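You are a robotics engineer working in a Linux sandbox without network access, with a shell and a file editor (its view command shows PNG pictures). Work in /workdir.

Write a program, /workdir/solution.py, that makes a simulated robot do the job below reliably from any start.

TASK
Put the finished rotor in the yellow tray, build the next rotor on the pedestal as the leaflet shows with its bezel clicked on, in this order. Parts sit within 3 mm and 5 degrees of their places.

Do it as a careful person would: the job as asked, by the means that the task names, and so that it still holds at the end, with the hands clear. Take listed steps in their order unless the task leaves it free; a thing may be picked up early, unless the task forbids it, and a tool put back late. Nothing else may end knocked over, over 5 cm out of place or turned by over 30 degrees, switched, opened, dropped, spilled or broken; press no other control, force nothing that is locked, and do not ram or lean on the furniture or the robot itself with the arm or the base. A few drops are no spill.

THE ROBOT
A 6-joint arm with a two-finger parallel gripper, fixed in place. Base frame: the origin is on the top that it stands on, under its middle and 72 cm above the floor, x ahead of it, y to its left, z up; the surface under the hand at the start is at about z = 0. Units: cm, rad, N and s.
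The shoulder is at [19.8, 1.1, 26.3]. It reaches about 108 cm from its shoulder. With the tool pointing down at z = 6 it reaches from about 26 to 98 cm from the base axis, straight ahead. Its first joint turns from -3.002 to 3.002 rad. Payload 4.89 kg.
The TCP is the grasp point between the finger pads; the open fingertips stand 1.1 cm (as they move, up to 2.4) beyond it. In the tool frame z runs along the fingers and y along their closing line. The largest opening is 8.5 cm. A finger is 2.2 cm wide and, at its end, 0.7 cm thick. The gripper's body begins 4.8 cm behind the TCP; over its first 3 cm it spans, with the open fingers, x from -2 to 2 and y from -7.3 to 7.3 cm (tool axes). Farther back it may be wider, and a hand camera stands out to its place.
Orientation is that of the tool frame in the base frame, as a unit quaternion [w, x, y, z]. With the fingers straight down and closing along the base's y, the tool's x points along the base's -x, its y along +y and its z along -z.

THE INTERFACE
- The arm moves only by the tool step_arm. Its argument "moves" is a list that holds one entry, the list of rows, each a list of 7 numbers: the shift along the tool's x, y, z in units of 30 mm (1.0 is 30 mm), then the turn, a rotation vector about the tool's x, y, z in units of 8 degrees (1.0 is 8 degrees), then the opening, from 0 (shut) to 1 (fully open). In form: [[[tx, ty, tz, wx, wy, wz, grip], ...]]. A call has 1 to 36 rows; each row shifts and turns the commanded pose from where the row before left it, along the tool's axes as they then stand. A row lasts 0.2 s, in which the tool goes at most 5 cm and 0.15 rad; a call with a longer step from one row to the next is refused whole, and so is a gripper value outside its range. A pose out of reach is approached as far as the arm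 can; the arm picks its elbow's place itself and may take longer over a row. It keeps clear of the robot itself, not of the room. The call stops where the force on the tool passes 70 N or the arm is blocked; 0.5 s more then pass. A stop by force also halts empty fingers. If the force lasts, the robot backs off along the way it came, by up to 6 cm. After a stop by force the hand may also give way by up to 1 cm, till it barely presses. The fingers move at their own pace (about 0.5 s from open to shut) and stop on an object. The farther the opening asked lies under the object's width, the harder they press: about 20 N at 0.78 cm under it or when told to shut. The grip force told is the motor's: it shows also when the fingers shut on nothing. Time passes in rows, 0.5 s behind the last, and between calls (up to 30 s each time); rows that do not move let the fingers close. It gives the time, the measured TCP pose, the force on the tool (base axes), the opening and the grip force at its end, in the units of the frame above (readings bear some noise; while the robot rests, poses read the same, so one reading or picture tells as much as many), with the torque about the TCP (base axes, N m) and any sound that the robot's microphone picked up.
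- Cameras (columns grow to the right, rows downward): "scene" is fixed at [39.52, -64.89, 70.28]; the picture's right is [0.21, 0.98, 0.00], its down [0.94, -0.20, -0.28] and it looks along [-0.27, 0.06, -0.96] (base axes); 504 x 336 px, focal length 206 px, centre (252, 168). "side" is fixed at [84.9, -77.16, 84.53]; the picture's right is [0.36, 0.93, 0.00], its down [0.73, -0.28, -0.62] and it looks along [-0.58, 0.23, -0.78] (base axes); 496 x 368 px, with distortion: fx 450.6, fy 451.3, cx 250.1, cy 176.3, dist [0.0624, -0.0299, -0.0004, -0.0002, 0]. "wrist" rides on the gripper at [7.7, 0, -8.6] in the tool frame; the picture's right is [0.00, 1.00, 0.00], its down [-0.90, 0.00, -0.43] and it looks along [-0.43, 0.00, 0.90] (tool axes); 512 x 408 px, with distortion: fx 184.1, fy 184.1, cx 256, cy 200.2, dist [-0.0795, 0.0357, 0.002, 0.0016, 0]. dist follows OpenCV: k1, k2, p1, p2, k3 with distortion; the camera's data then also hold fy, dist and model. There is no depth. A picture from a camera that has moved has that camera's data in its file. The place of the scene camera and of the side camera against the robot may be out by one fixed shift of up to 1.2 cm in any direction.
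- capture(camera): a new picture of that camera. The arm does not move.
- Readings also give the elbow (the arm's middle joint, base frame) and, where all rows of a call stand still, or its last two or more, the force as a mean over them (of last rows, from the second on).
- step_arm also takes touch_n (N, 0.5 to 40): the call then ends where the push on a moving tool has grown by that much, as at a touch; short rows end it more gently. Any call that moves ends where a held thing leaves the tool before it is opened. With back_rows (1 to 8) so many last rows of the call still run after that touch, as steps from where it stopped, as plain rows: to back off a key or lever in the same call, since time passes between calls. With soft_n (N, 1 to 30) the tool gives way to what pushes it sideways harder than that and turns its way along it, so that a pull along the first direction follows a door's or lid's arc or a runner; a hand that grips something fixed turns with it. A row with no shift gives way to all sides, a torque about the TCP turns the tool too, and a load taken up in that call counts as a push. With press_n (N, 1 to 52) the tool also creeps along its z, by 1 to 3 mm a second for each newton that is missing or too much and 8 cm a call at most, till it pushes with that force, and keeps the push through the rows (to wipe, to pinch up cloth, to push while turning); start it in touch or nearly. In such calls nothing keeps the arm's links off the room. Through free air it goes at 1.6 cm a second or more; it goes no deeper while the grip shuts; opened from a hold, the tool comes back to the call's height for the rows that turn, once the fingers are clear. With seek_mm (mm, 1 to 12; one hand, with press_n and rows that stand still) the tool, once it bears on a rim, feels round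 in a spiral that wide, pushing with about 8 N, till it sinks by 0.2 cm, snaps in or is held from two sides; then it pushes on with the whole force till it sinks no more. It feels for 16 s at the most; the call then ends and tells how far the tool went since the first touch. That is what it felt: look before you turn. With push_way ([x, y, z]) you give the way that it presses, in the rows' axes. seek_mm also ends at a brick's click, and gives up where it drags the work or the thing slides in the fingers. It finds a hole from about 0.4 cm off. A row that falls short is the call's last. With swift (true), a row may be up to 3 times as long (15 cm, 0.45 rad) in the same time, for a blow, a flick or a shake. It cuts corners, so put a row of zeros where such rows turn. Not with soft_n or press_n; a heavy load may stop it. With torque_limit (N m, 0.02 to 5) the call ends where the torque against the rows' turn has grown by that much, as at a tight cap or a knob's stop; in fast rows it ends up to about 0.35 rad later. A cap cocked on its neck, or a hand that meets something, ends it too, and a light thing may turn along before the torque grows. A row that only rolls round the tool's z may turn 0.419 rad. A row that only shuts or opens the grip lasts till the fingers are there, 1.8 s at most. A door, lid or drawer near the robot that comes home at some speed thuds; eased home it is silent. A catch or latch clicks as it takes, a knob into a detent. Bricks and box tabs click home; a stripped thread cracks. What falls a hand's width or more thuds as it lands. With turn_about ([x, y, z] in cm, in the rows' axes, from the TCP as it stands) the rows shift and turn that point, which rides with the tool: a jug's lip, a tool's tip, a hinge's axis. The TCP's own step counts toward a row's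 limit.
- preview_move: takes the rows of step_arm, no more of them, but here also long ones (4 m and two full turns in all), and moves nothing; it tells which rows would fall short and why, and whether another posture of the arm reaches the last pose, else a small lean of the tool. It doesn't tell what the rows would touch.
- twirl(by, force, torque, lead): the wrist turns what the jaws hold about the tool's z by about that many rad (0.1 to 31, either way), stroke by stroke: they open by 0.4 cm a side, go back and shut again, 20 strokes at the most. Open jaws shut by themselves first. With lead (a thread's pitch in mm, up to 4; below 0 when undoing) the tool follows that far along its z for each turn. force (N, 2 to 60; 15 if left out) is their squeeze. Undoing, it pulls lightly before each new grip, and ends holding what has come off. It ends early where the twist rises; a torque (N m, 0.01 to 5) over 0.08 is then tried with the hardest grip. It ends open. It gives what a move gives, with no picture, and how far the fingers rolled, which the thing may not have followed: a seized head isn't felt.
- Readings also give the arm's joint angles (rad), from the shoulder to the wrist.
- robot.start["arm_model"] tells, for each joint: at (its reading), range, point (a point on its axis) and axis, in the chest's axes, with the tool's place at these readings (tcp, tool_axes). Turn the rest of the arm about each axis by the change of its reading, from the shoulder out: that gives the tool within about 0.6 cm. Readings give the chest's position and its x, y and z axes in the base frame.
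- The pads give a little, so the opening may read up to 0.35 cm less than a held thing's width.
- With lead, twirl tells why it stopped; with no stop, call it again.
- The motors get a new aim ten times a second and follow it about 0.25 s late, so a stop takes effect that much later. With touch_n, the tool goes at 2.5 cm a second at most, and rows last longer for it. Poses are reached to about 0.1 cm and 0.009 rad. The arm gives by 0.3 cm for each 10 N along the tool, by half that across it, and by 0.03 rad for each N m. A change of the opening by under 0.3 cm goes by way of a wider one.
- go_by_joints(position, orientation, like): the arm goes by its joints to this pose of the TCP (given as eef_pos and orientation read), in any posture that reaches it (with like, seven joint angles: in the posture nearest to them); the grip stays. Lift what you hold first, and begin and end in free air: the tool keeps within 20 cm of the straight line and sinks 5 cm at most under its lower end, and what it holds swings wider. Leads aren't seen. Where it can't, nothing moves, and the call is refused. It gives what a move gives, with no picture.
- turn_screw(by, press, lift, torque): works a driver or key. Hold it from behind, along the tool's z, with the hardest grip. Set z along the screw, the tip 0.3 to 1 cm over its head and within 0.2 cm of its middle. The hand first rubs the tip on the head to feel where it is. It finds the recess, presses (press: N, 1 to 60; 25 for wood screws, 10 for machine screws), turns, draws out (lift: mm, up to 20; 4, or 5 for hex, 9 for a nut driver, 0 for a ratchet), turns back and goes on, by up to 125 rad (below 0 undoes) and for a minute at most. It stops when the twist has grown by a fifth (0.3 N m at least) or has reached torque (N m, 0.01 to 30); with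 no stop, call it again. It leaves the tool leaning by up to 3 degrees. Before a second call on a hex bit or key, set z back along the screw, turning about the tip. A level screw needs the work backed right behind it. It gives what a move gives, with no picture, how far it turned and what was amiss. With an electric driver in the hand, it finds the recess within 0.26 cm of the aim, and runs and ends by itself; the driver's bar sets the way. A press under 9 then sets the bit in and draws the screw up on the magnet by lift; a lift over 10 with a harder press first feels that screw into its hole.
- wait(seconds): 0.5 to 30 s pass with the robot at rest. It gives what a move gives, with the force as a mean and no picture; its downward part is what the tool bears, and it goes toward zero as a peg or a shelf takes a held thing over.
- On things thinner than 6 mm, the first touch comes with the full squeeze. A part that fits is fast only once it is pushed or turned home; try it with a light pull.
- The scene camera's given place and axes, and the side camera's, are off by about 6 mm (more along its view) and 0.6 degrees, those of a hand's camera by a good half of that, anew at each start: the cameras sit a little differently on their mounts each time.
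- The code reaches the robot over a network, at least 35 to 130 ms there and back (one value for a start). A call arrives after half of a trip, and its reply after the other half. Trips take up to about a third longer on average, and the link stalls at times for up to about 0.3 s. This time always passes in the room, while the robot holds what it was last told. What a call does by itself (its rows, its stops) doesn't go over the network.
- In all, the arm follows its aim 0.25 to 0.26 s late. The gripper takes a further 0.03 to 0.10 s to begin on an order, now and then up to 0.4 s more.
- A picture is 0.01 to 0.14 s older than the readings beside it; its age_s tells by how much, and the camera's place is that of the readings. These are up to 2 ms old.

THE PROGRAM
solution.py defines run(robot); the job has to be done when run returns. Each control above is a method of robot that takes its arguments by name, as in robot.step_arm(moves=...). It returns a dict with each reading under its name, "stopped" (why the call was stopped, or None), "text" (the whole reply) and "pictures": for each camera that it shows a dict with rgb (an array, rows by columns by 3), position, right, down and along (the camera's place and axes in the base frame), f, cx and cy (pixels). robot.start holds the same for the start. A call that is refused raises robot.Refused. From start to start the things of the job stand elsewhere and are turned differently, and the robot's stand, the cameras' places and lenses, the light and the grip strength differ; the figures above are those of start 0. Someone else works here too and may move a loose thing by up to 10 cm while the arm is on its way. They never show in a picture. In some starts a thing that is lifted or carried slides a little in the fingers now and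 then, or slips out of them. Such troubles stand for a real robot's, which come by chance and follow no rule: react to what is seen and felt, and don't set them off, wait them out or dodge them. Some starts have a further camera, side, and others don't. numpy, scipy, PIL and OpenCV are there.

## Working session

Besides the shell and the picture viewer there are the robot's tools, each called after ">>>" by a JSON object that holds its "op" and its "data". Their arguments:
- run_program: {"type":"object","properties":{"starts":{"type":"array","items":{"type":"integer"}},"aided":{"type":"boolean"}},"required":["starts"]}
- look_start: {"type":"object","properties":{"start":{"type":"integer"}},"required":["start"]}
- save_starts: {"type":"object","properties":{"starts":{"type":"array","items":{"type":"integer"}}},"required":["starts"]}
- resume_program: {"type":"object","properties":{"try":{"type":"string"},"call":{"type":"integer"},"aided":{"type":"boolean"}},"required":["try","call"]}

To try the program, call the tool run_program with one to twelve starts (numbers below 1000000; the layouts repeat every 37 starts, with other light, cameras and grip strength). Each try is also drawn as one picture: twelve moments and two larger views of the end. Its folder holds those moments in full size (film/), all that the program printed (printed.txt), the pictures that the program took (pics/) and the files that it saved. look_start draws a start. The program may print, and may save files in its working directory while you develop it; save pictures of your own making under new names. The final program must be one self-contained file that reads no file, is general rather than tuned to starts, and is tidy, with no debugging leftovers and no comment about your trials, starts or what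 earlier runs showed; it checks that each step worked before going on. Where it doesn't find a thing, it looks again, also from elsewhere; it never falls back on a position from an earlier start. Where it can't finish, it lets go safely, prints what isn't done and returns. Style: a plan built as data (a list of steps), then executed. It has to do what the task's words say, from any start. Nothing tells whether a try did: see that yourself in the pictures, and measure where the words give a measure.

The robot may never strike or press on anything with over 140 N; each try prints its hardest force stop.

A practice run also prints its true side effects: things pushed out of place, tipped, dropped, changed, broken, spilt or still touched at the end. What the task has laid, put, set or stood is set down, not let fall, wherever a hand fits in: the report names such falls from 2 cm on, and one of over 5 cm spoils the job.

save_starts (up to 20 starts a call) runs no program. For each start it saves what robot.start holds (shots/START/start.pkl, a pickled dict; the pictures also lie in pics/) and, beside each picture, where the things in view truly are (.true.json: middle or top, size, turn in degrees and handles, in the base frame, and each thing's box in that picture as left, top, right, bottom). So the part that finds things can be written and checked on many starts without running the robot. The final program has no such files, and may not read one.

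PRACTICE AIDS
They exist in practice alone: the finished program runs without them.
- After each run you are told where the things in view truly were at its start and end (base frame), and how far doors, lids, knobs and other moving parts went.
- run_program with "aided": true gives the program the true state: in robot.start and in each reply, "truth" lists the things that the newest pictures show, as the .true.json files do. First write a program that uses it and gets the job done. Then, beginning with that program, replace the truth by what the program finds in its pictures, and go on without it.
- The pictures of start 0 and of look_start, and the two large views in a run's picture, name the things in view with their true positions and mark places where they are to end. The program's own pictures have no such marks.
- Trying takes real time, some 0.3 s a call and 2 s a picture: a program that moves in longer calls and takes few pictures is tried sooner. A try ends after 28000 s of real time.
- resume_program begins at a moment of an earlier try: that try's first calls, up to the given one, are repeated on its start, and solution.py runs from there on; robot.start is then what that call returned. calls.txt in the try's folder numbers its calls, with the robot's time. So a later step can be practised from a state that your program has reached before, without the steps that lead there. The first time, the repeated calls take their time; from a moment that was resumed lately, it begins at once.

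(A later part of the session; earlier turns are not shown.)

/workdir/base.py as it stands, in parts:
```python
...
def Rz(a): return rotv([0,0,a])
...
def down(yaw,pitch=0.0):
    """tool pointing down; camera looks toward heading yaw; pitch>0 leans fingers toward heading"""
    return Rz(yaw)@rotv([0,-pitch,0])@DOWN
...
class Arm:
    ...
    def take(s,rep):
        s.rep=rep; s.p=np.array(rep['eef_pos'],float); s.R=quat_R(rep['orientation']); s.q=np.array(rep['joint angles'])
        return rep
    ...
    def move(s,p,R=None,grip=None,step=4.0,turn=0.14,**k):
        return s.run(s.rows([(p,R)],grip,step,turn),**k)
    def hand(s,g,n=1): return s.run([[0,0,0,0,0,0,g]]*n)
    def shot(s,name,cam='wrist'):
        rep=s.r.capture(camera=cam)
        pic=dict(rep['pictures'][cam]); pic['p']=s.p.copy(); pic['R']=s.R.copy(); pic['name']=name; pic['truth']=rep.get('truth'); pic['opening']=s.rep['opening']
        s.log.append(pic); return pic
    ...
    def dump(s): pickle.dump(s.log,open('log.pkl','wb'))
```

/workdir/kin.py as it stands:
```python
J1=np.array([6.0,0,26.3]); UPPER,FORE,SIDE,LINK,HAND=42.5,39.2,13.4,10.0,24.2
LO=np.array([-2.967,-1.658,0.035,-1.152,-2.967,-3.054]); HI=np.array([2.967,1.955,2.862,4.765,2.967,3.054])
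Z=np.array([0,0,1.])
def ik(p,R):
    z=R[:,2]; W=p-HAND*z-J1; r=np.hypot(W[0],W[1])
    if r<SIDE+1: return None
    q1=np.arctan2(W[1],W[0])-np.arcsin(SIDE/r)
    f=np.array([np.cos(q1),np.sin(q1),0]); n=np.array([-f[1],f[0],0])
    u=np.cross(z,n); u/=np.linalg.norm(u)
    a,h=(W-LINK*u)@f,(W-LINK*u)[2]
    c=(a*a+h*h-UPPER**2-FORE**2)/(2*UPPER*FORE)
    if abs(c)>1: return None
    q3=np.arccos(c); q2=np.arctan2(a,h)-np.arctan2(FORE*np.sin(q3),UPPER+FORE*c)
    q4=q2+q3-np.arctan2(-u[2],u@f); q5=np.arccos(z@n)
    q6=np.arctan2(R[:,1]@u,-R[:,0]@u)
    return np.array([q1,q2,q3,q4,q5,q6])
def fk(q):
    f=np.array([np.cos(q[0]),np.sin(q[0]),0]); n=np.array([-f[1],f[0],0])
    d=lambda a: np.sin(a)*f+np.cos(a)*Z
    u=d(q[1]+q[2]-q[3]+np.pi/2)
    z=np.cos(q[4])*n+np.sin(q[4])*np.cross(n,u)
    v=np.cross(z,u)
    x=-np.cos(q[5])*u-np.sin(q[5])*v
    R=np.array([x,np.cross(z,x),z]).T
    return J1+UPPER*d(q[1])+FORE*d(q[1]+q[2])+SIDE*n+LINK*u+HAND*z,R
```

View /workdir/tmp/a.png

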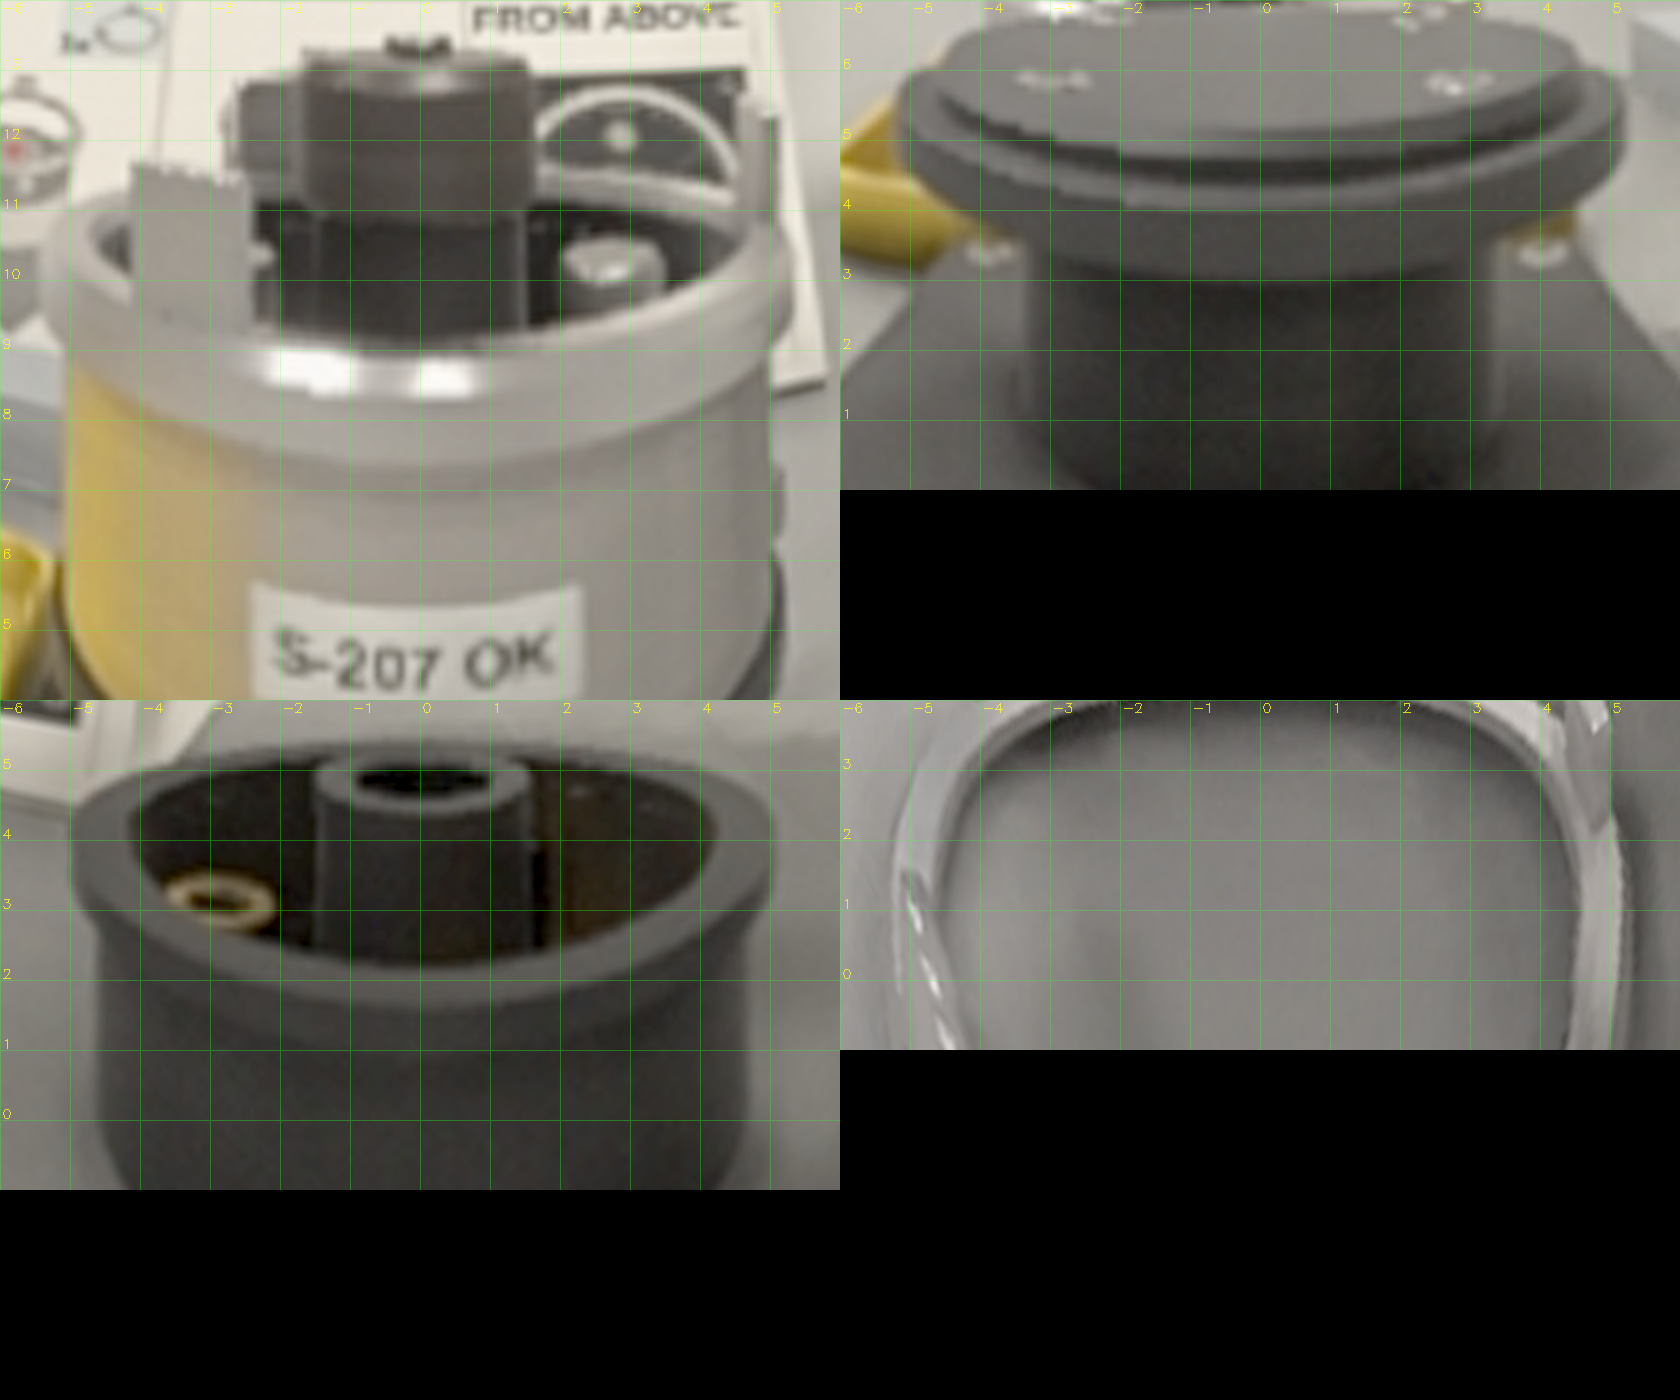

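View /workdir/tmp/b.png

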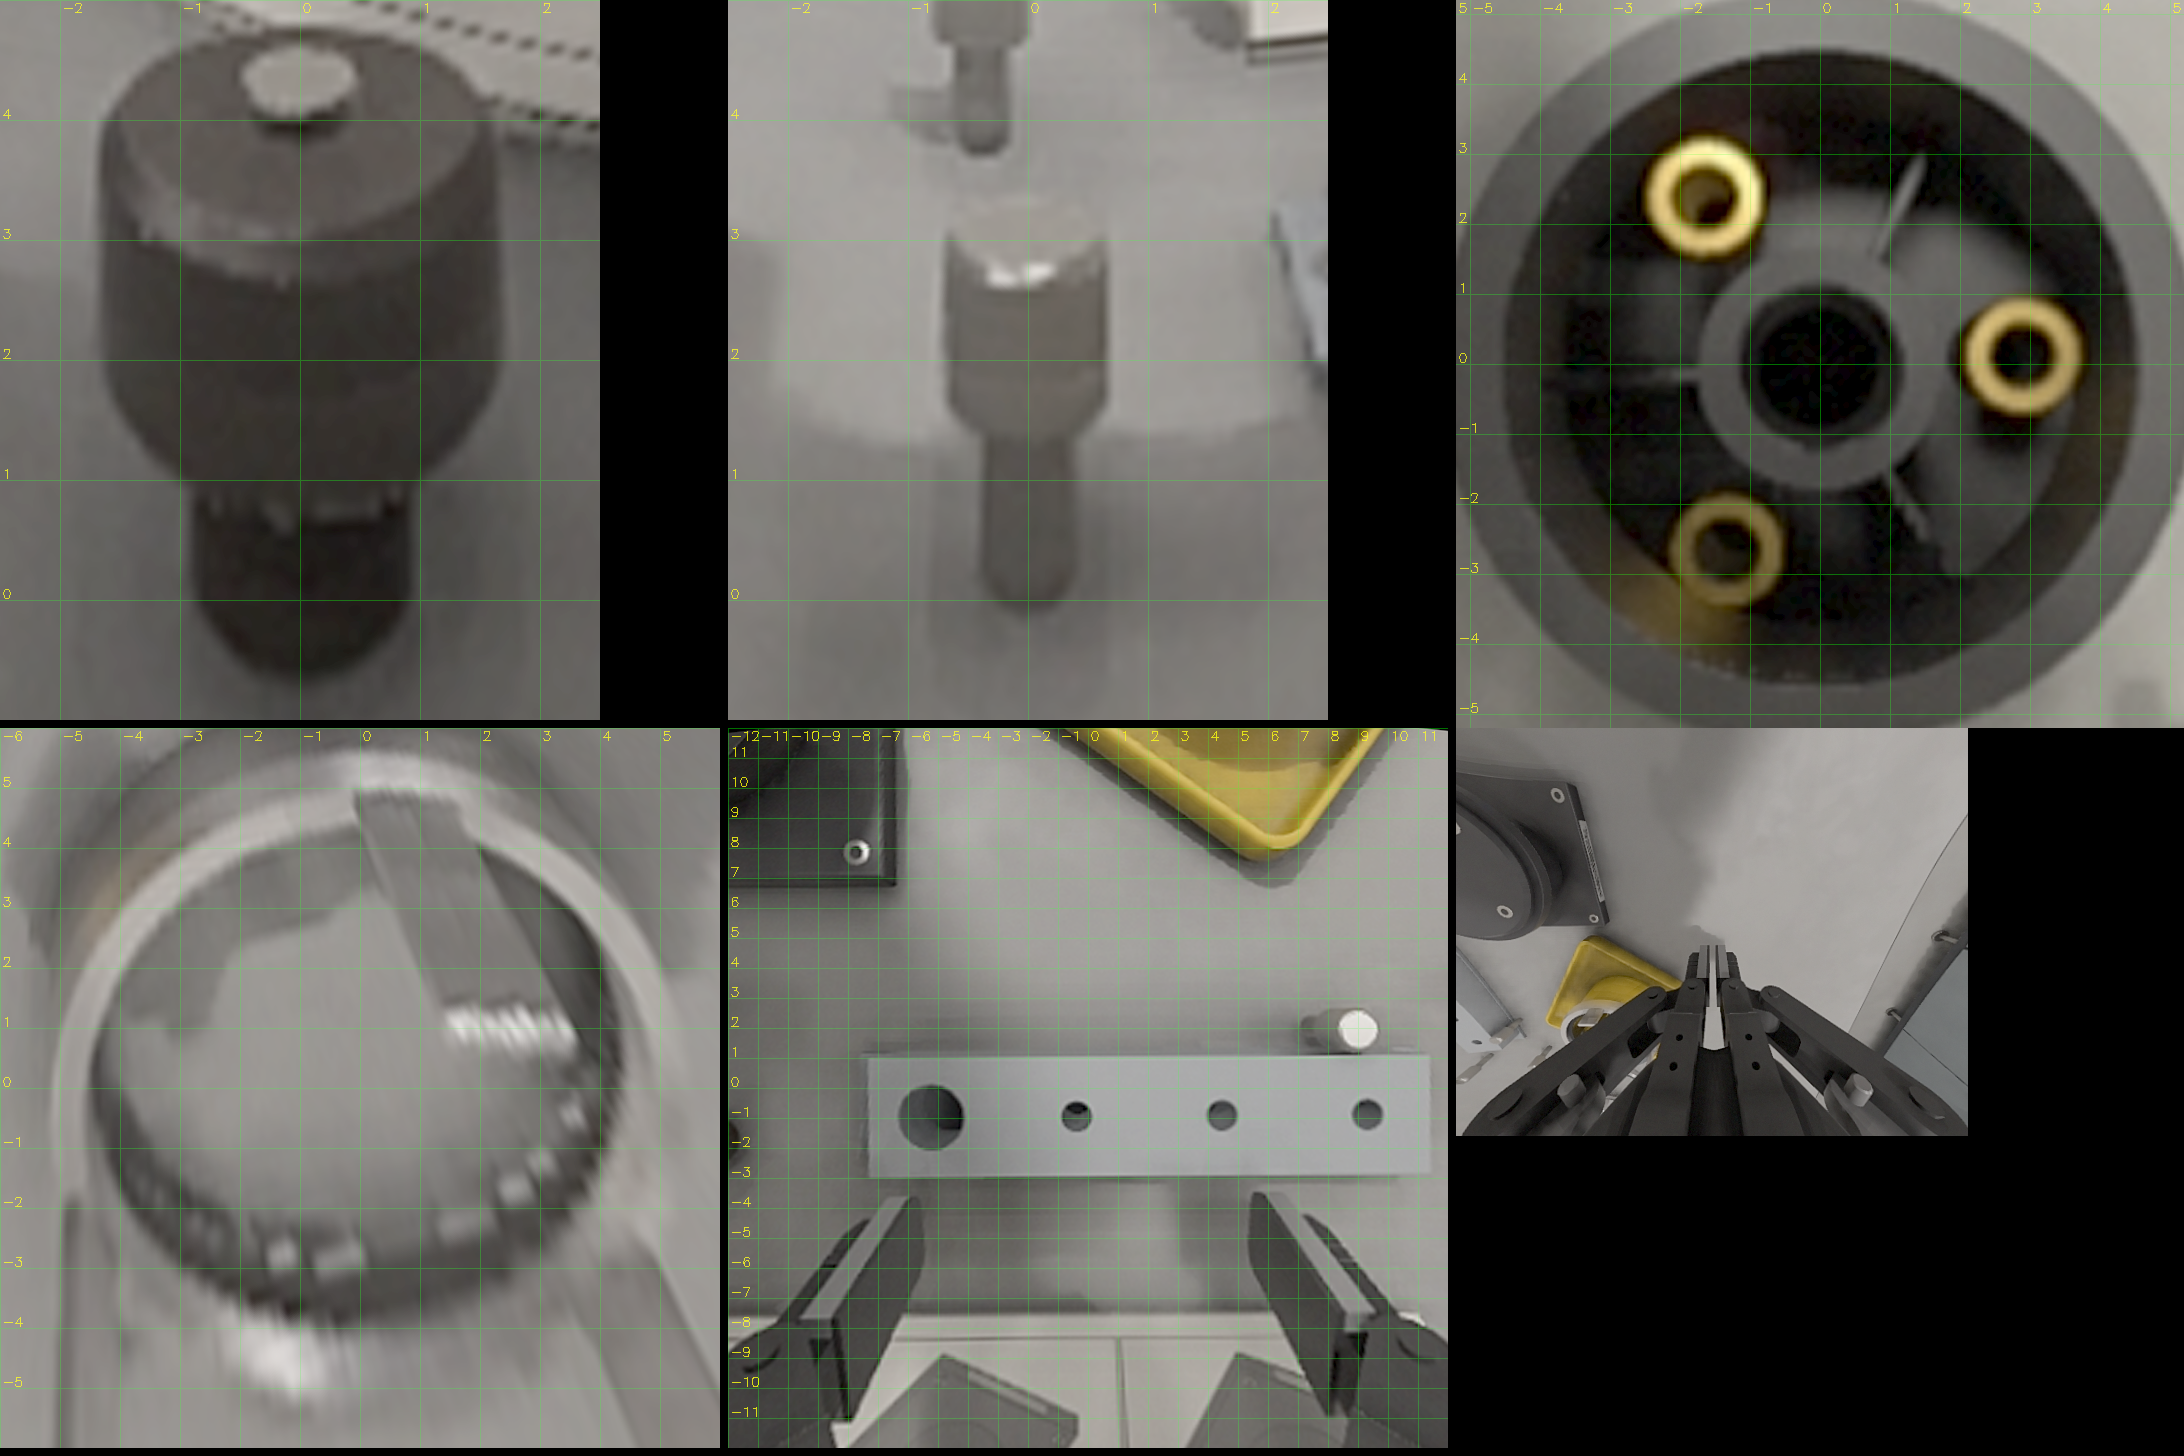

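```bash
cd /workdir; grep -n capture runs/014_start12/calls.txt | sed -n 13p; cat > ex8.py <<'E'
def TIP(w): return float(np.interp(w,[0,0.8,2.1,3.8,6.0,8.5],[2.37,2.41,2.41,2.27,1.87,1.08]))
def run(robot):
    a=Arm(robot)
    C=np.array([43.913,-26.774,0])
    def say(tag):
        r=a.rep; extra=[l for l in r['text'].split('\n') if not l.startswith(('clock','eef','orient','ft_','wrist_t','opening','gripper_f','joint','elbow','chest','mean','stopped in row'))]
        print(tag,a.p.round(2),'F',r.get('mean force',r['ft_force']),'T',r['wrist_torque'],'o',r['opening'],r['gripper_force'],extra)
    def go(p,R=None,**k): a.move(p,R,**k)
    def fine(p,R):
        go(p,R)
        for i in range(6):
            e=p-a.p
            if np.hypot(*e[:2])<0.05: break
            a.move(a.p+0.6*e)
    def up(z=22): go([a.p[0],a.p[1],z],None)
    def pick(p,R,w,g):
        p=np.array(p,float)+[0,0,TIP(w)]
        up(); go([p[0],p[1],22],R,grip=g); fine(p+[0,0,3],R); fine(p,R); a.shot('pre'); a.hand(0); say('grip'); off=a.p-p; go(a.p+[0,0,2],step=0.5); up(); a.take(robot.wait(seconds=1)); say('held'); a.shot('held'); return off
    def place(p,R,w,lead,g,press=10):
        p=np.array(p,float)+[0,0,TIP(w)]
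        go([p[0],p[1],22],R); fine(p+[0,0,lead+2],R); fine(p+[0,0,lead+0.3],R); a.shot('over'); print('goal',p)
        a.move(p-[0,0,0.4],None,step=0.15,touch_n=5); say('touch')
        a.run([[0,0,0,0,0,0,0]]*10,press_n=press); say('press'); a.shot('in')
        a.move(a.p+[0,0,0.01]); say('ease')
        a.hand(g); say('open'); go(a.p+[0,0,3],step=1); up(); r=robot.capture(camera='wrist')
        print([(t['name'],t['centre'],t['yaw'],t['tilt'],t['foot_top_z']) for t in r['truth'] if 'centre' in t and np.hypot(*(t['centre']-C)[:2])<7])
    R=down(-0.6); y=R[:,1]
    pick(np.array([30.79,-41.31,2.2])+4.85*y,R,0.4,0.25); place(C+[0,0,7.8]+4.85*y,R,0.4,0.6,0.2)
    pick([17.0,-45.6,3.5],down(np.radians(-46)),3.1,0.5); place(C+[0,0,9.7],down(np.radians(-30)),3.1,3.6,0.45)
    for s,ang in (((71.93,-36.4),-90),((65.33,-38.08),30)):
        d=Rz(np.radians(ang))[:,0]
        pick(np.array([*s,2.1])-0.15*Rz(-0.5)[:,0],down(-0.5),1.4,0.3); place(C+[0,0,9.75]+2.7*d,down(np.radians(ang)),1.4,1.6,0.21)
    pick([43.11,-42.16,2.4],down(-1.57),3.4,0.55); place(C+[0,0,11.55],down(0),3.4,1.9,0.5)
    a.dump()
E
cat base.py kin.py ex8.py > solution.py; sed -n 55,70p runs/014_start12/calls.txt
```

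```text
69:69 87.0 s capture
55 68.7 s capture
56 69.9 s step_arm
57 72.7 s step_arm
58 73.8 s step_arm
59 74.9 s wait
60 75.0 s capture
61 76.2 s step_arm
62 81.4 s step_arm
63 82.6 s step_arm
64 83.7 s wait
65 83.8 s capture
66 85.0 s step_arm
67 85.8 s step_arm
68 86.9 s wait
69 87.0 s capture
70 87.8 s step_arm
```

>>> {"op": "resume_program", "data": {"try": "runs/014_start12", "call": 56, "aided": true}}

```text
start 12: the program ran to its end; ended at 239 s after 152 calls; force stops 0; side effects: none; picture: runs/015_start12/film.png
truly, at the start (base frame, cm): finished rotor middle [44.0, -26.8, 9.5], turned -180.0 degrees; yellow tray top [62.0, -21.4, 0.4], turned 54.0 degrees; aluminium sleeve middle [30.8, -41.3, 2.1], turned 91.0 degrees; moulded carrier middle [17.0, -45.6, 2.4], turned 44.0 degrees; drive stud middle [72.0, -36.4, 1.5], turned -89.0 degrees; drive stud middle [65.4, -38.1, 1.5], turned 77.0 degrees; drive stud middle [73.1, -45.7, 1.5], turned -25.0 degrees; steel hub middle [43.2, -42.2, 2.2], turned 175.0 degrees; tabbed bezel middle [82.6, -27.7, 1.4], turned -156.0 degrees; yellow tray middle [62.0, -21.4, 1.0], turned 54.0 degrees
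truly, at the end (base frame, cm): finished rotor middle [62.1, -21.4, 4.3], turned 180.0 degrees; yellow tray top [62.0, -21.4, 0.4], turned 54.0 degrees; aluminium sleeve middle [43.9, -26.8, 7.7], turned 92.0 degrees; moulded carrier middle [43.9, -26.9, 8.7], turned 63.0 degrees; drive stud middle [44.1, -29.8, 9.1], turned -148.0 degrees; drive stud middle [46.4, -25.2, 9.1], turned 143.0 degrees; drive stud middle [73.1, -45.7, 1.5], turned -25.0 degrees; steel hub middle [44.0, -26.9, 11.3], turned -95.0 degrees; tabbed bezel middle [82.6, -27.7, 1.4], turned -156.0 degrees; yellow tray middle [62.0, -21.4, 1.0], turned 54.0 degrees; leaflet middle [48.0, -58.2, 13.3], turned 180.0 degrees
12.15] F [-0.7, 0.5, -0.1] T [-0.03, 0.02, 0.04] o 1.36 35.2 []
press [ 44.05 -29.5   12.13] F [-0.07, 2.12, 9.92] T [0.03, 0.06, -0.01] o 1.36 34.3 []
ease [ 44.07 -29.51  12.12] F [-0.3, 0.8, 7.5] T [-0.03, -0.01, 0.0] o 1.36 35.0 []
open [ 44.07 -29.51  12.11] F [0.0, 0.04, 0.16] T [0.02, 0.03, -0.01] o 1.76 0.1 []
[('aluminium sleeve', [44.0, -26.8, 7.7], 91.0, 0, [5.6, 9.8]), ('moulded carrier', [44.1, -26.9, 8.7], 62.0, 0, [6.3, 11.1]), ('drive stud', [44.2, -29.8, 9.1], -150.0, 0, [7.6, 10.6])]
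grip [ 65.19 -38.07   5.04] F [-4.31, 1.06, 15.04] T [-0.13, 0.09, -0.03] o 1.41 34.9 []
held [ 65.03 -37.96  22.14] F [0.05, 0.16, -0.15] T [-0.02, 0.0, 0.0] o 1.41 34.7 []
goal [ 46.25126859 -25.424       12.16      ]
stopped stopped in row 3: the force on the tool changed by as much as was asked; the commanded pose now lies on the row's line, as far along as the tool got
touch [ 46.35 -25.45  14.18] F [-0.7, 0.1, 1.0] T [-0.01, -0.01, -0.01] o 1.41 34.9 []
press [ 46.4  -25.53  14.17] F [-0.28, 1.27, 9.19] T [0.07, 0.0, -0.01] o 1.34 35.2 []
ease [ 46.35 -25.46  13.76] F [0.3, 0.7, -0.1] T [0.0, -0.05, 0.0] o 1.34 35.0 []
open [ 46.35 -25.48  13.79] F [0.2, -0.13, 0.15] T [0.01, 0.02, -0.02] o 1.76 0.1 []
[('aluminium sleeve', [43.9, -26.8, 7.7], 92.0, 0, [5.6, 9.8]), ('moulded carrier', [43.9, -26.8, 8.7], 63.0, 0, [6.3, 11.1]), ('drive stud', [44.1, -29.7, 9.1], -148.0, 0, [7.6, 10.6]), ('drive stud', [46.3, -25.2, 9.1], 143.0, 0, [7.6, 10.6])]
grip [ 43.12 -42.14   4.65] F [-0.22, 0.15, 0.38] T [-0.02, -0.01, -0.01] o 3.34 34.5 []
held [ 43.04 -42.26  22.12] F [0.05, 0.16, -1.89] T [0.03, 0.03, 0.03] o 3.34 34.8 []
goal [ 43.913      -26.774       13.85294118]
stopped stopped in row 18: the force on the tool changed by as much as was asked; the commanded pose now lies on the row's line, as far along as the tool got
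touch [ 43.93 -26.87  13.79] F [-1.0, -0.1, -2.3] T [0.03, -0.01, -0.01] o 3.34 34.7 []
press [ 43.93 -26.88  13.77] F [-2.41, 2.11, 7.98] T [0.02, -0.08, 0.01] o 3.34 34.8 []
ease [ 43.93 -26.89  13.77] F [-2.1, 1.7, 8.8] T [-0.05, -0.04, 0.02] o 3.34 34.5 []
open [ 43.93 -26.89  13.76] F [0.03, -0.07, 0.09] T [0.04, 0.0, 0.02] o 4.29 0.1 []
[('aluminium sleeve', [43.9, -26.8, 7.7], 92.0, 0, [5.6, 9.8]), ('moulded carrier', [43.9, -26.9, 8.7], 63.0, 0, [6.3, 11.1]), ('drive stud', [44.1, -29.8, 9.1], -148.0, 0, [7.6, 10.6]), ('drive stud', [46.4, -25.2, 9.1], 143.0, 0, [7.6, 10.6]), ('steel hub', [44.0, -26.9, 11.3], -95.0, 0, [9.1, 13.4])]
```

```bash
cd /workdir; grep -v "^stopped stopped in row" $(ls -d runs/*|tail -1)/printed.txt | cut -c1-420
```

```text
grip [ 33.54 -37.34   4.62] F [0.23, 0.22, 0.16] T [-0.01, -0.02, 0.01] o 0.4 31.5 []
held [ 33.57 -37.24  21.93] F [0.02, -0.18, -0.91] T [0.05, -0.05, 0.02] o 0.4 31.4 []
goal [ 46.651516   -22.77112227  10.19      ]
touch [ 46.66 -22.78  10.23] F [-0.4, -0.9, 0.2] T [0.02, -0.05, 0.02] o 0.4 31.8 []
press [ 46.66 -22.76  10.23] F [-0.02, -1.54, 8.38] T [-0.03, 0.0, 0.07] o 0.4 31.3 []
ease [ 46.67 -22.77  10.23] F [-1.6, -1.3, 9.3] T [-0.01, 0.04, 0.04] o 0.4 31.6 []
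open [ 46.67 -22.78  10.23] F [-0.16, 0.15, -0.05] T [0.02, -0.01, 0.03] o 1.66 0.0 []
[('aluminium sleeve', [44.0, -26.7, 7.7], 91.0, 0, [5.6, 9.8])]
grip [ 17.01 -45.6    5.81] F [0.21, -0.22, 0.4] T [-0.01, -0.02, -0.01] o 3.02 35.2 []
held [ 17.19 -45.63  22.19] F [-0.01, 0.13, -1.33] T [0.0, 0.04, 0.03] o 3.02 34.4 []
goal [ 43.913      -26.774       12.02764706]
touch [ 43.96 -26.71  12.11] F [-0.2, 0.4, 0.1] T [-0.03, -0.04, 0.03] o 3.02 34.6 []
press [ 43.98 -26.73  12.1 ] F [0.06, 0.92, 8.15] T [0.25, -0.08, -0.08] o 3.02 35.1 []
ease [ 43.96 -26.72  12.1 ] F [0.4, -2.1, 7.1] T [-0.08, -0.07, -0.13] o 3.02 34.4 []
open [ 43.96 -26.71  12.1 ] F [-0.05, -0.13, 0.26] T [-0.02, 0.03, 0.0] o 3.84 0.1 []
[('aluminium sleeve', [44.0, -26.8, 7.7], 91.0, 0, [5.6, 9.8]), ('moulded carrier', [44.0, -26.7, 8.7], 60.0, 0, [6.3, 11.1])]
grip [ 71.84 -36.35   4.52] F [0.18, 0.14, 0.12] T [-0.02, -0.01, 0.01] o 1.36 34.8 []
held [ 71.65 -36.27  22.09] F [0.16, -0.06, -0.39] T [-0.01, -0.04, 0.02] o 1.36 35.1 []
goal [ 43.913 -29.474  12.16 ]
touch [ 44.02 -29.44  12.15] F [-0.7, 0.5, -0.1] T [-0.03, 0.02, 0.04] o 1.36 35.2 []
press [ 44.05 -29.5   12.13] F [-0.07, 2.12, 9.92] T [0.03, 0.06, -0.01] o 1.36 34.3 []
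ease [ 44.07 -29.51  12.12] F [-0.3, 0.8, 7.5] T [-0.03, -0.01, 0.0] o 1.36 35.0 []
open [ 44.07 -29.51  12.11] F [0.0, 0.04, 0.16] T [0.02, 0.03, -0.01] o 1.76 0.1 []
[('aluminium sleeve', [44.0, -26.8, 7.7], 91.0, 0, [5.6, 9.8]), ('moulded carrier', [44.1, -26.9, 8.7], 62.0, 0, [6.3, 11.1]), ('drive stud', [44.2, -29.8, 9.1], -150.0, 0, [7.6, 10.6])]
grip [ 65.19 -38.07   5.04] F [-4.31, 1.06, 15.04] T [-0.13, 0.09, -0.03] o 1.41 34.9 []
held [ 65.03 -37.96  22.14] F [0.05, 0.16, -0.15] T [-0.02, 0.0, 0.0] o 1.41 34.7 []
goal [ 46.25126859 -25.424       12.16      ]
touch [ 46.35 -25.45  14.18] F [-0.7, 0.1, 1.0] T [-0.01, -0.01, -0.01] o 1.41 34.9 []
press [ 46.4  -25.53  14.17] F [-0.28, 1.27, 9.19] T [0.07, 0.0, -0.01] o 1.34 35.2 []
ease [ 46.35 -25.46  13.76] F [0.3, 0.7, -0.1] T [0.0, -0.05, 0.0] o 1.34 35.0 []
open [ 46.35 -25.48  13.79] F [0.2, -0.13, 0.15] T [0.01, 0.02, -0.02] o 1.76 0.1 []
[('aluminium sleeve', [43.9, -26.8, 7.7], 92.0, 0, [5.6, 9.8]), ('moulded carrier', [43.9, -26.8, 8.7], 63.0, 0, [6.3, 11.1]), ('drive stud', [44.1, -29.7, 9.1], -148.0, 0, [7.6, 10.6]), ('drive stud', [46.3, -25.2, 9.1], 143.0, 0, [7.6, 10.6])]
grip [ 43.12 -42.14   4.65] F [-0.22, 0.15, 0.38] T [-0.02, -0.01, -0.01] o 3.34 34.5 []
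held [ 43.04 -42.26  22.12] F [0.05, 0.16, -1.89] T [0.03, 0.03, 0.03] o 3.34 34.8 []
goal [ 43.913      -26.774       13.85294118]
touch [ 43.93 -26.87  13.79] F [-1.0, -0.1, -2.3] T [0.03, -0.01, -0.01] o 3.34 34.7 []
press [ 43.93 -26.88  13.77] F [-2.41, 2.11, 7.98] T [0.02, -0.08, 0.01] o 3.34 34.8 []
ease [ 43.93 -26.89  13.77] F [-2.1, 1.7, 8.8] T [-0.05, -0.04, 0.02] o 3.34 34.5 []
open [ 43.93 -26.89  13.76] F [0.03, -0.07, 0.09] T [0.04, 0.0, 0.02] o 4.29 0.1 []
[('aluminium sleeve', [43.9, -26.8, 7.7], 92.0, 0, [5.6, 9.8]), ('moulded carrier', [43.9, -26.9, 8.7], 63.0, 0, [6.3, 11.1]), ('drive stud', [44.1, -29.8, 9.1], -148.0, 0, [7.6, 10.6]), ('drive stud', [46.4, -25.2, 9.1], 143.0, 0, [7.6, 10.6]), ('steel hub', [44.0, -26.9, 11.3], -95.0, 0, [9.1, 13.4])]
```

```bash
cd /workdir; ls; cat base.py; cat kin.py; cat ex8.py
```

```text
base.py
cal0.py
ex1.py
ex2.py
ex3.py
ex4.py
ex5.py
ex6.py
ex7.py
ex8.py
kin.py
lm.py
meas.py
mont.py
pics
runs
shots
solution.py
start0
tab.py
tmp
tri.py
import numpy as np, cv2, pickle, time
from scipy.spatial.transform import Rotation as Rot

def quat_R(q): return Rot.from_quat([q[1],q[2],q[3],q[0]]).as_matrix()
def R_quat(R):
    q=Rot.from_matrix(R).as_quat(); return [float(q[3]),float(q[0]),float(q[1]),float(q[2])]
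def rotv(v): return Rot.from_rotvec(v).as_matrix()
def Rz(a): return rotv([0,0,a])
DOWN=np.diag([-1.,1,-1])
def down(yaw,pitch=0.0):
    """tool pointing down; camera looks toward heading yaw; pitch>0 leans fingers toward heading"""
    return Rz(yaw)@rotv([0,-pitch,0])@DOWN
CAM_P=np.array([7.7,0,-8.6])
CAM_R=np.array([[0,1,0],[-0.9031,0,-0.4294],[-0.4294,0,0.9031]]).T

class Arm:
    def __init__(s,robot):
        s.r=robot; s.grip=1.0; s.take(robot.start); s.log=[]
    def take(s,rep):
        s.rep=rep; s.p=np.array(rep['eef_pos'],float); s.R=quat_R(rep['orientation']); s.q=np.array(rep['joint angles'])
        return rep
    def rows(s,wps,grip=None,step=4.0,turn=0.14,p=None,R=None):
        p=s.p if p is None else p; R=s.R if R is None else R
        g=s.grip if grip is None else grip
        out=[]
        for P,Q in wps:
            P=np.array(P,float); Q=R if Q is None else Q
            w=Rot.from_matrix(R.T@Q).as_rotvec()
            n=int(max(1,np.ceil(np.linalg.norm(P-p)/step),np.ceil(np.linalg.norm(w)/turn)))
            d=(P-p)/n
            for i in range(n):
                out.append([*(R.T@d/3.0),*(w/n/np.radians(8)),g]); R=R@rotv(w/n)
            p=P
        return [[float(x) for x in r] for r in out]
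    def run(s,rows,**k):
        for i in range(0,len(rows),36):
            rep=s.take(s.r.step_arm(moves=[rows[i:i+36]],**k))
            s.grip=rows[i:i+36][-1][6]
            if rep['stopped']: print('stopped',rep['stopped']); break
        return rep
    def move(s,p,R=None,grip=None,step=4.0,turn=0.14,**k):
        return s.run(s.rows([(p,R)],grip,step,turn),**k)
    def hand(s,g,n=1): return s.run([[0,0,0,0,0,0,g]]*n)
    def shot(s,name,cam='wrist'):
        rep=s.r.capture(camera=cam)
        pic=dict(rep['pictures'][cam]); pic['p']=s.p.copy(); pic['R']=s.R.copy(); pic['name']=name; pic['truth']=rep.get('truth'); pic['opening']=s.rep['opening']
        s.log.append(pic); return pic
    def look(s,target,dist,yaw,elev):
        """camera at dist from target, optical axis through it, elev = angle below horizontal"""
        R=down(yaw,np.pi/2-elev-np.arcsin(0.4294))
        ax=R@CAM_R[:,2]
        return np.array(target)-ax*dist-R@CAM_P,R
    def dump(s): pickle.dump(s.log,open('log.pkl','wb'))
J1=np.array([6.0,0,26.3]); UPPER,FORE,SIDE,LINK,HAND=42.5,39.2,13.4,10.0,24.2
LO=np.array([-2.967,-1.658,0.035,-1.152,-2.967,-3.054]); HI=np.array([2.967,1.955,2.862,4.765,2.967,3.054])
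Z=np.array([0,0,1.])
def ik(p,R):
    z=R[:,2]; W=p-HAND*z-J1; r=np.hypot(W[0],W[1])
    if r<SIDE+1: return None
    q1=np.arctan2(W[1],W[0])-np.arcsin(SIDE/r)
    f=np.array([np.cos(q1),np.sin(q1),0]); n=np.array([-f[1],f[0],0])
    u=np.cross(z,n); u/=np.linalg.norm(u)
    a,h=(W-LINK*u)@f,(W-LINK*u)[2]
    c=(a*a+h*h-UPPER**2-FORE**2)/(2*UPPER*FORE)
    if abs(c)>1: return None
    q3=np.arccos(c); q2=np.arctan2(a,h)-np.arctan2(FORE*np.sin(q3),UPPER+FORE*c)
    q4=q2+q3-np.arctan2(-u[2],u@f); q5=np.arccos(z@n)
    q6=np.arctan2(R[:,1]@u,-R[:,0]@u)
    return np.array([q1,q2,q3,q4,q5,q6])
def fk(q):
    f=np.array([np.cos(q[0]),np.sin(q[0]),0]); n=np.array([-f[1],f[0],0])
    d=lambda a: np.sin(a)*f+np.cos(a)*Z
    u=d(q[1]+q[2]-q[3]+np.pi/2)
    z=np.cos(q[4])*n+np.sin(q[4])*np.cross(n,u)
    v=np.cross(z,u)
    x=-np.cos(q[5])*u-np.sin(q[5])*v
    R=np.array([x,np.cross(z,x),z]).T
    return J1+UPPER*d(q[1])+FORE*d(q[1]+q[2])+SIDE*n+LINK*u+HAND*z,R
def TIP(w): return float(np.interp(w,[0,0.8,2.1,3.8,6.0,8.5],[2.37,2.41,2.41,2.27,1.87,1.08]))
def run(robot):
    a=Arm(robot)
    C=np.array([43.913,-26.774,0])
    def say(tag):
        r=a.rep; extra=[l for l in r['text'].split('\n') if not l.startswith(('clock','eef','orient','ft_','wrist_t','opening','gripper_f','joint','elbow','chest','mean','stopped in row'))]
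        print(tag,a.p.round(2),'F',r.get('mean force',r['ft_force']),'T',r['wrist_torque'],'o',r['opening'],r['gripper_force'],extra)
    def go(p,R=None,**k): a.move(p,R,**k)
    def fine(p,R):
        go(p,R)
        for i in range(6):
            e=p-a.p
            if np.hypot(*e[:2])<0.05: break
            a.move(a.p+0.6*e)
    def up(z=22): go([a.p[0],a.p[1],z],None)
    def pick(p,R,w,g):
        p=np.array(p,float)+[0,0,TIP(w)]
        up(); go([p[0],p[1],22],R,grip=g); fine(p+[0,0,3],R); fine(p,R); a.shot('pre'); a.hand(0); say('grip'); off=a.p-p; go(a.p+[0,0,2],step=0.5); up(); a.take(robot.wait(seconds=1)); say('held'); a.shot('held'); return off
    def place(p,R,w,lead,g,press=10):
        p=np.array(p,float)+[0,0,TIP(w)]
        go([p[0],p[1],22],R); fine(p+[0,0,lead+2],R); fine(p+[0,0,lead+0.3],R); a.shot('over'); print('goal',p)
        a.move(p-[0,0,0.4],None,step=0.15,touch_n=5); say('touch')
        a.run([[0,0,0,0,0,0,0]]*10,press_n=press); say('press'); a.shot('in')
        a.move(a.p+[0,0,0.01]); say('ease')
        a.hand(g); say('open'); go(a.p+[0,0,3],step=1); up(); r=robot.capture(camera='wrist')
        print([(t['name'],t['centre'],t['yaw'],t['tilt'],t['foot_top_z']) for t in r['truth'] if 'centre' in t and np.hypot(*(t['centre']-C)[:2])<7])
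    R=down(-0.6); y=R[:,1]
    pick(np.array([30.79,-41.31,2.2])+4.85*y,R,0.4,0.25); place(C+[0,0,7.8]+4.85*y,R,0.4,0.6,0.2)
    pick([17.0,-45.6,3.5],down(np.radians(-46)),3.1,0.5); place(C+[0,0,9.7],down(np.radians(-30)),3.1,3.6,0.45)
    for s,ang in (((71.93,-36.4),-90),((65.33,-38.08),30)):
        d=Rz(np.radians(ang))[:,0]
        pick(np.array([*s,2.1])-0.15*Rz(-0.5)[:,0],down(-0.5),1.4,0.3); place(C+[0,0,9.75]+2.7*d,down(np.radians(ang)),1.4,1.6,0.21)
    pick([43.11,-42.16,2.4],down(-1.57),3.4,0.55); place(C+[0,0,11.55],down(0),3.4,1.9,0.5)
    a.dump()
```

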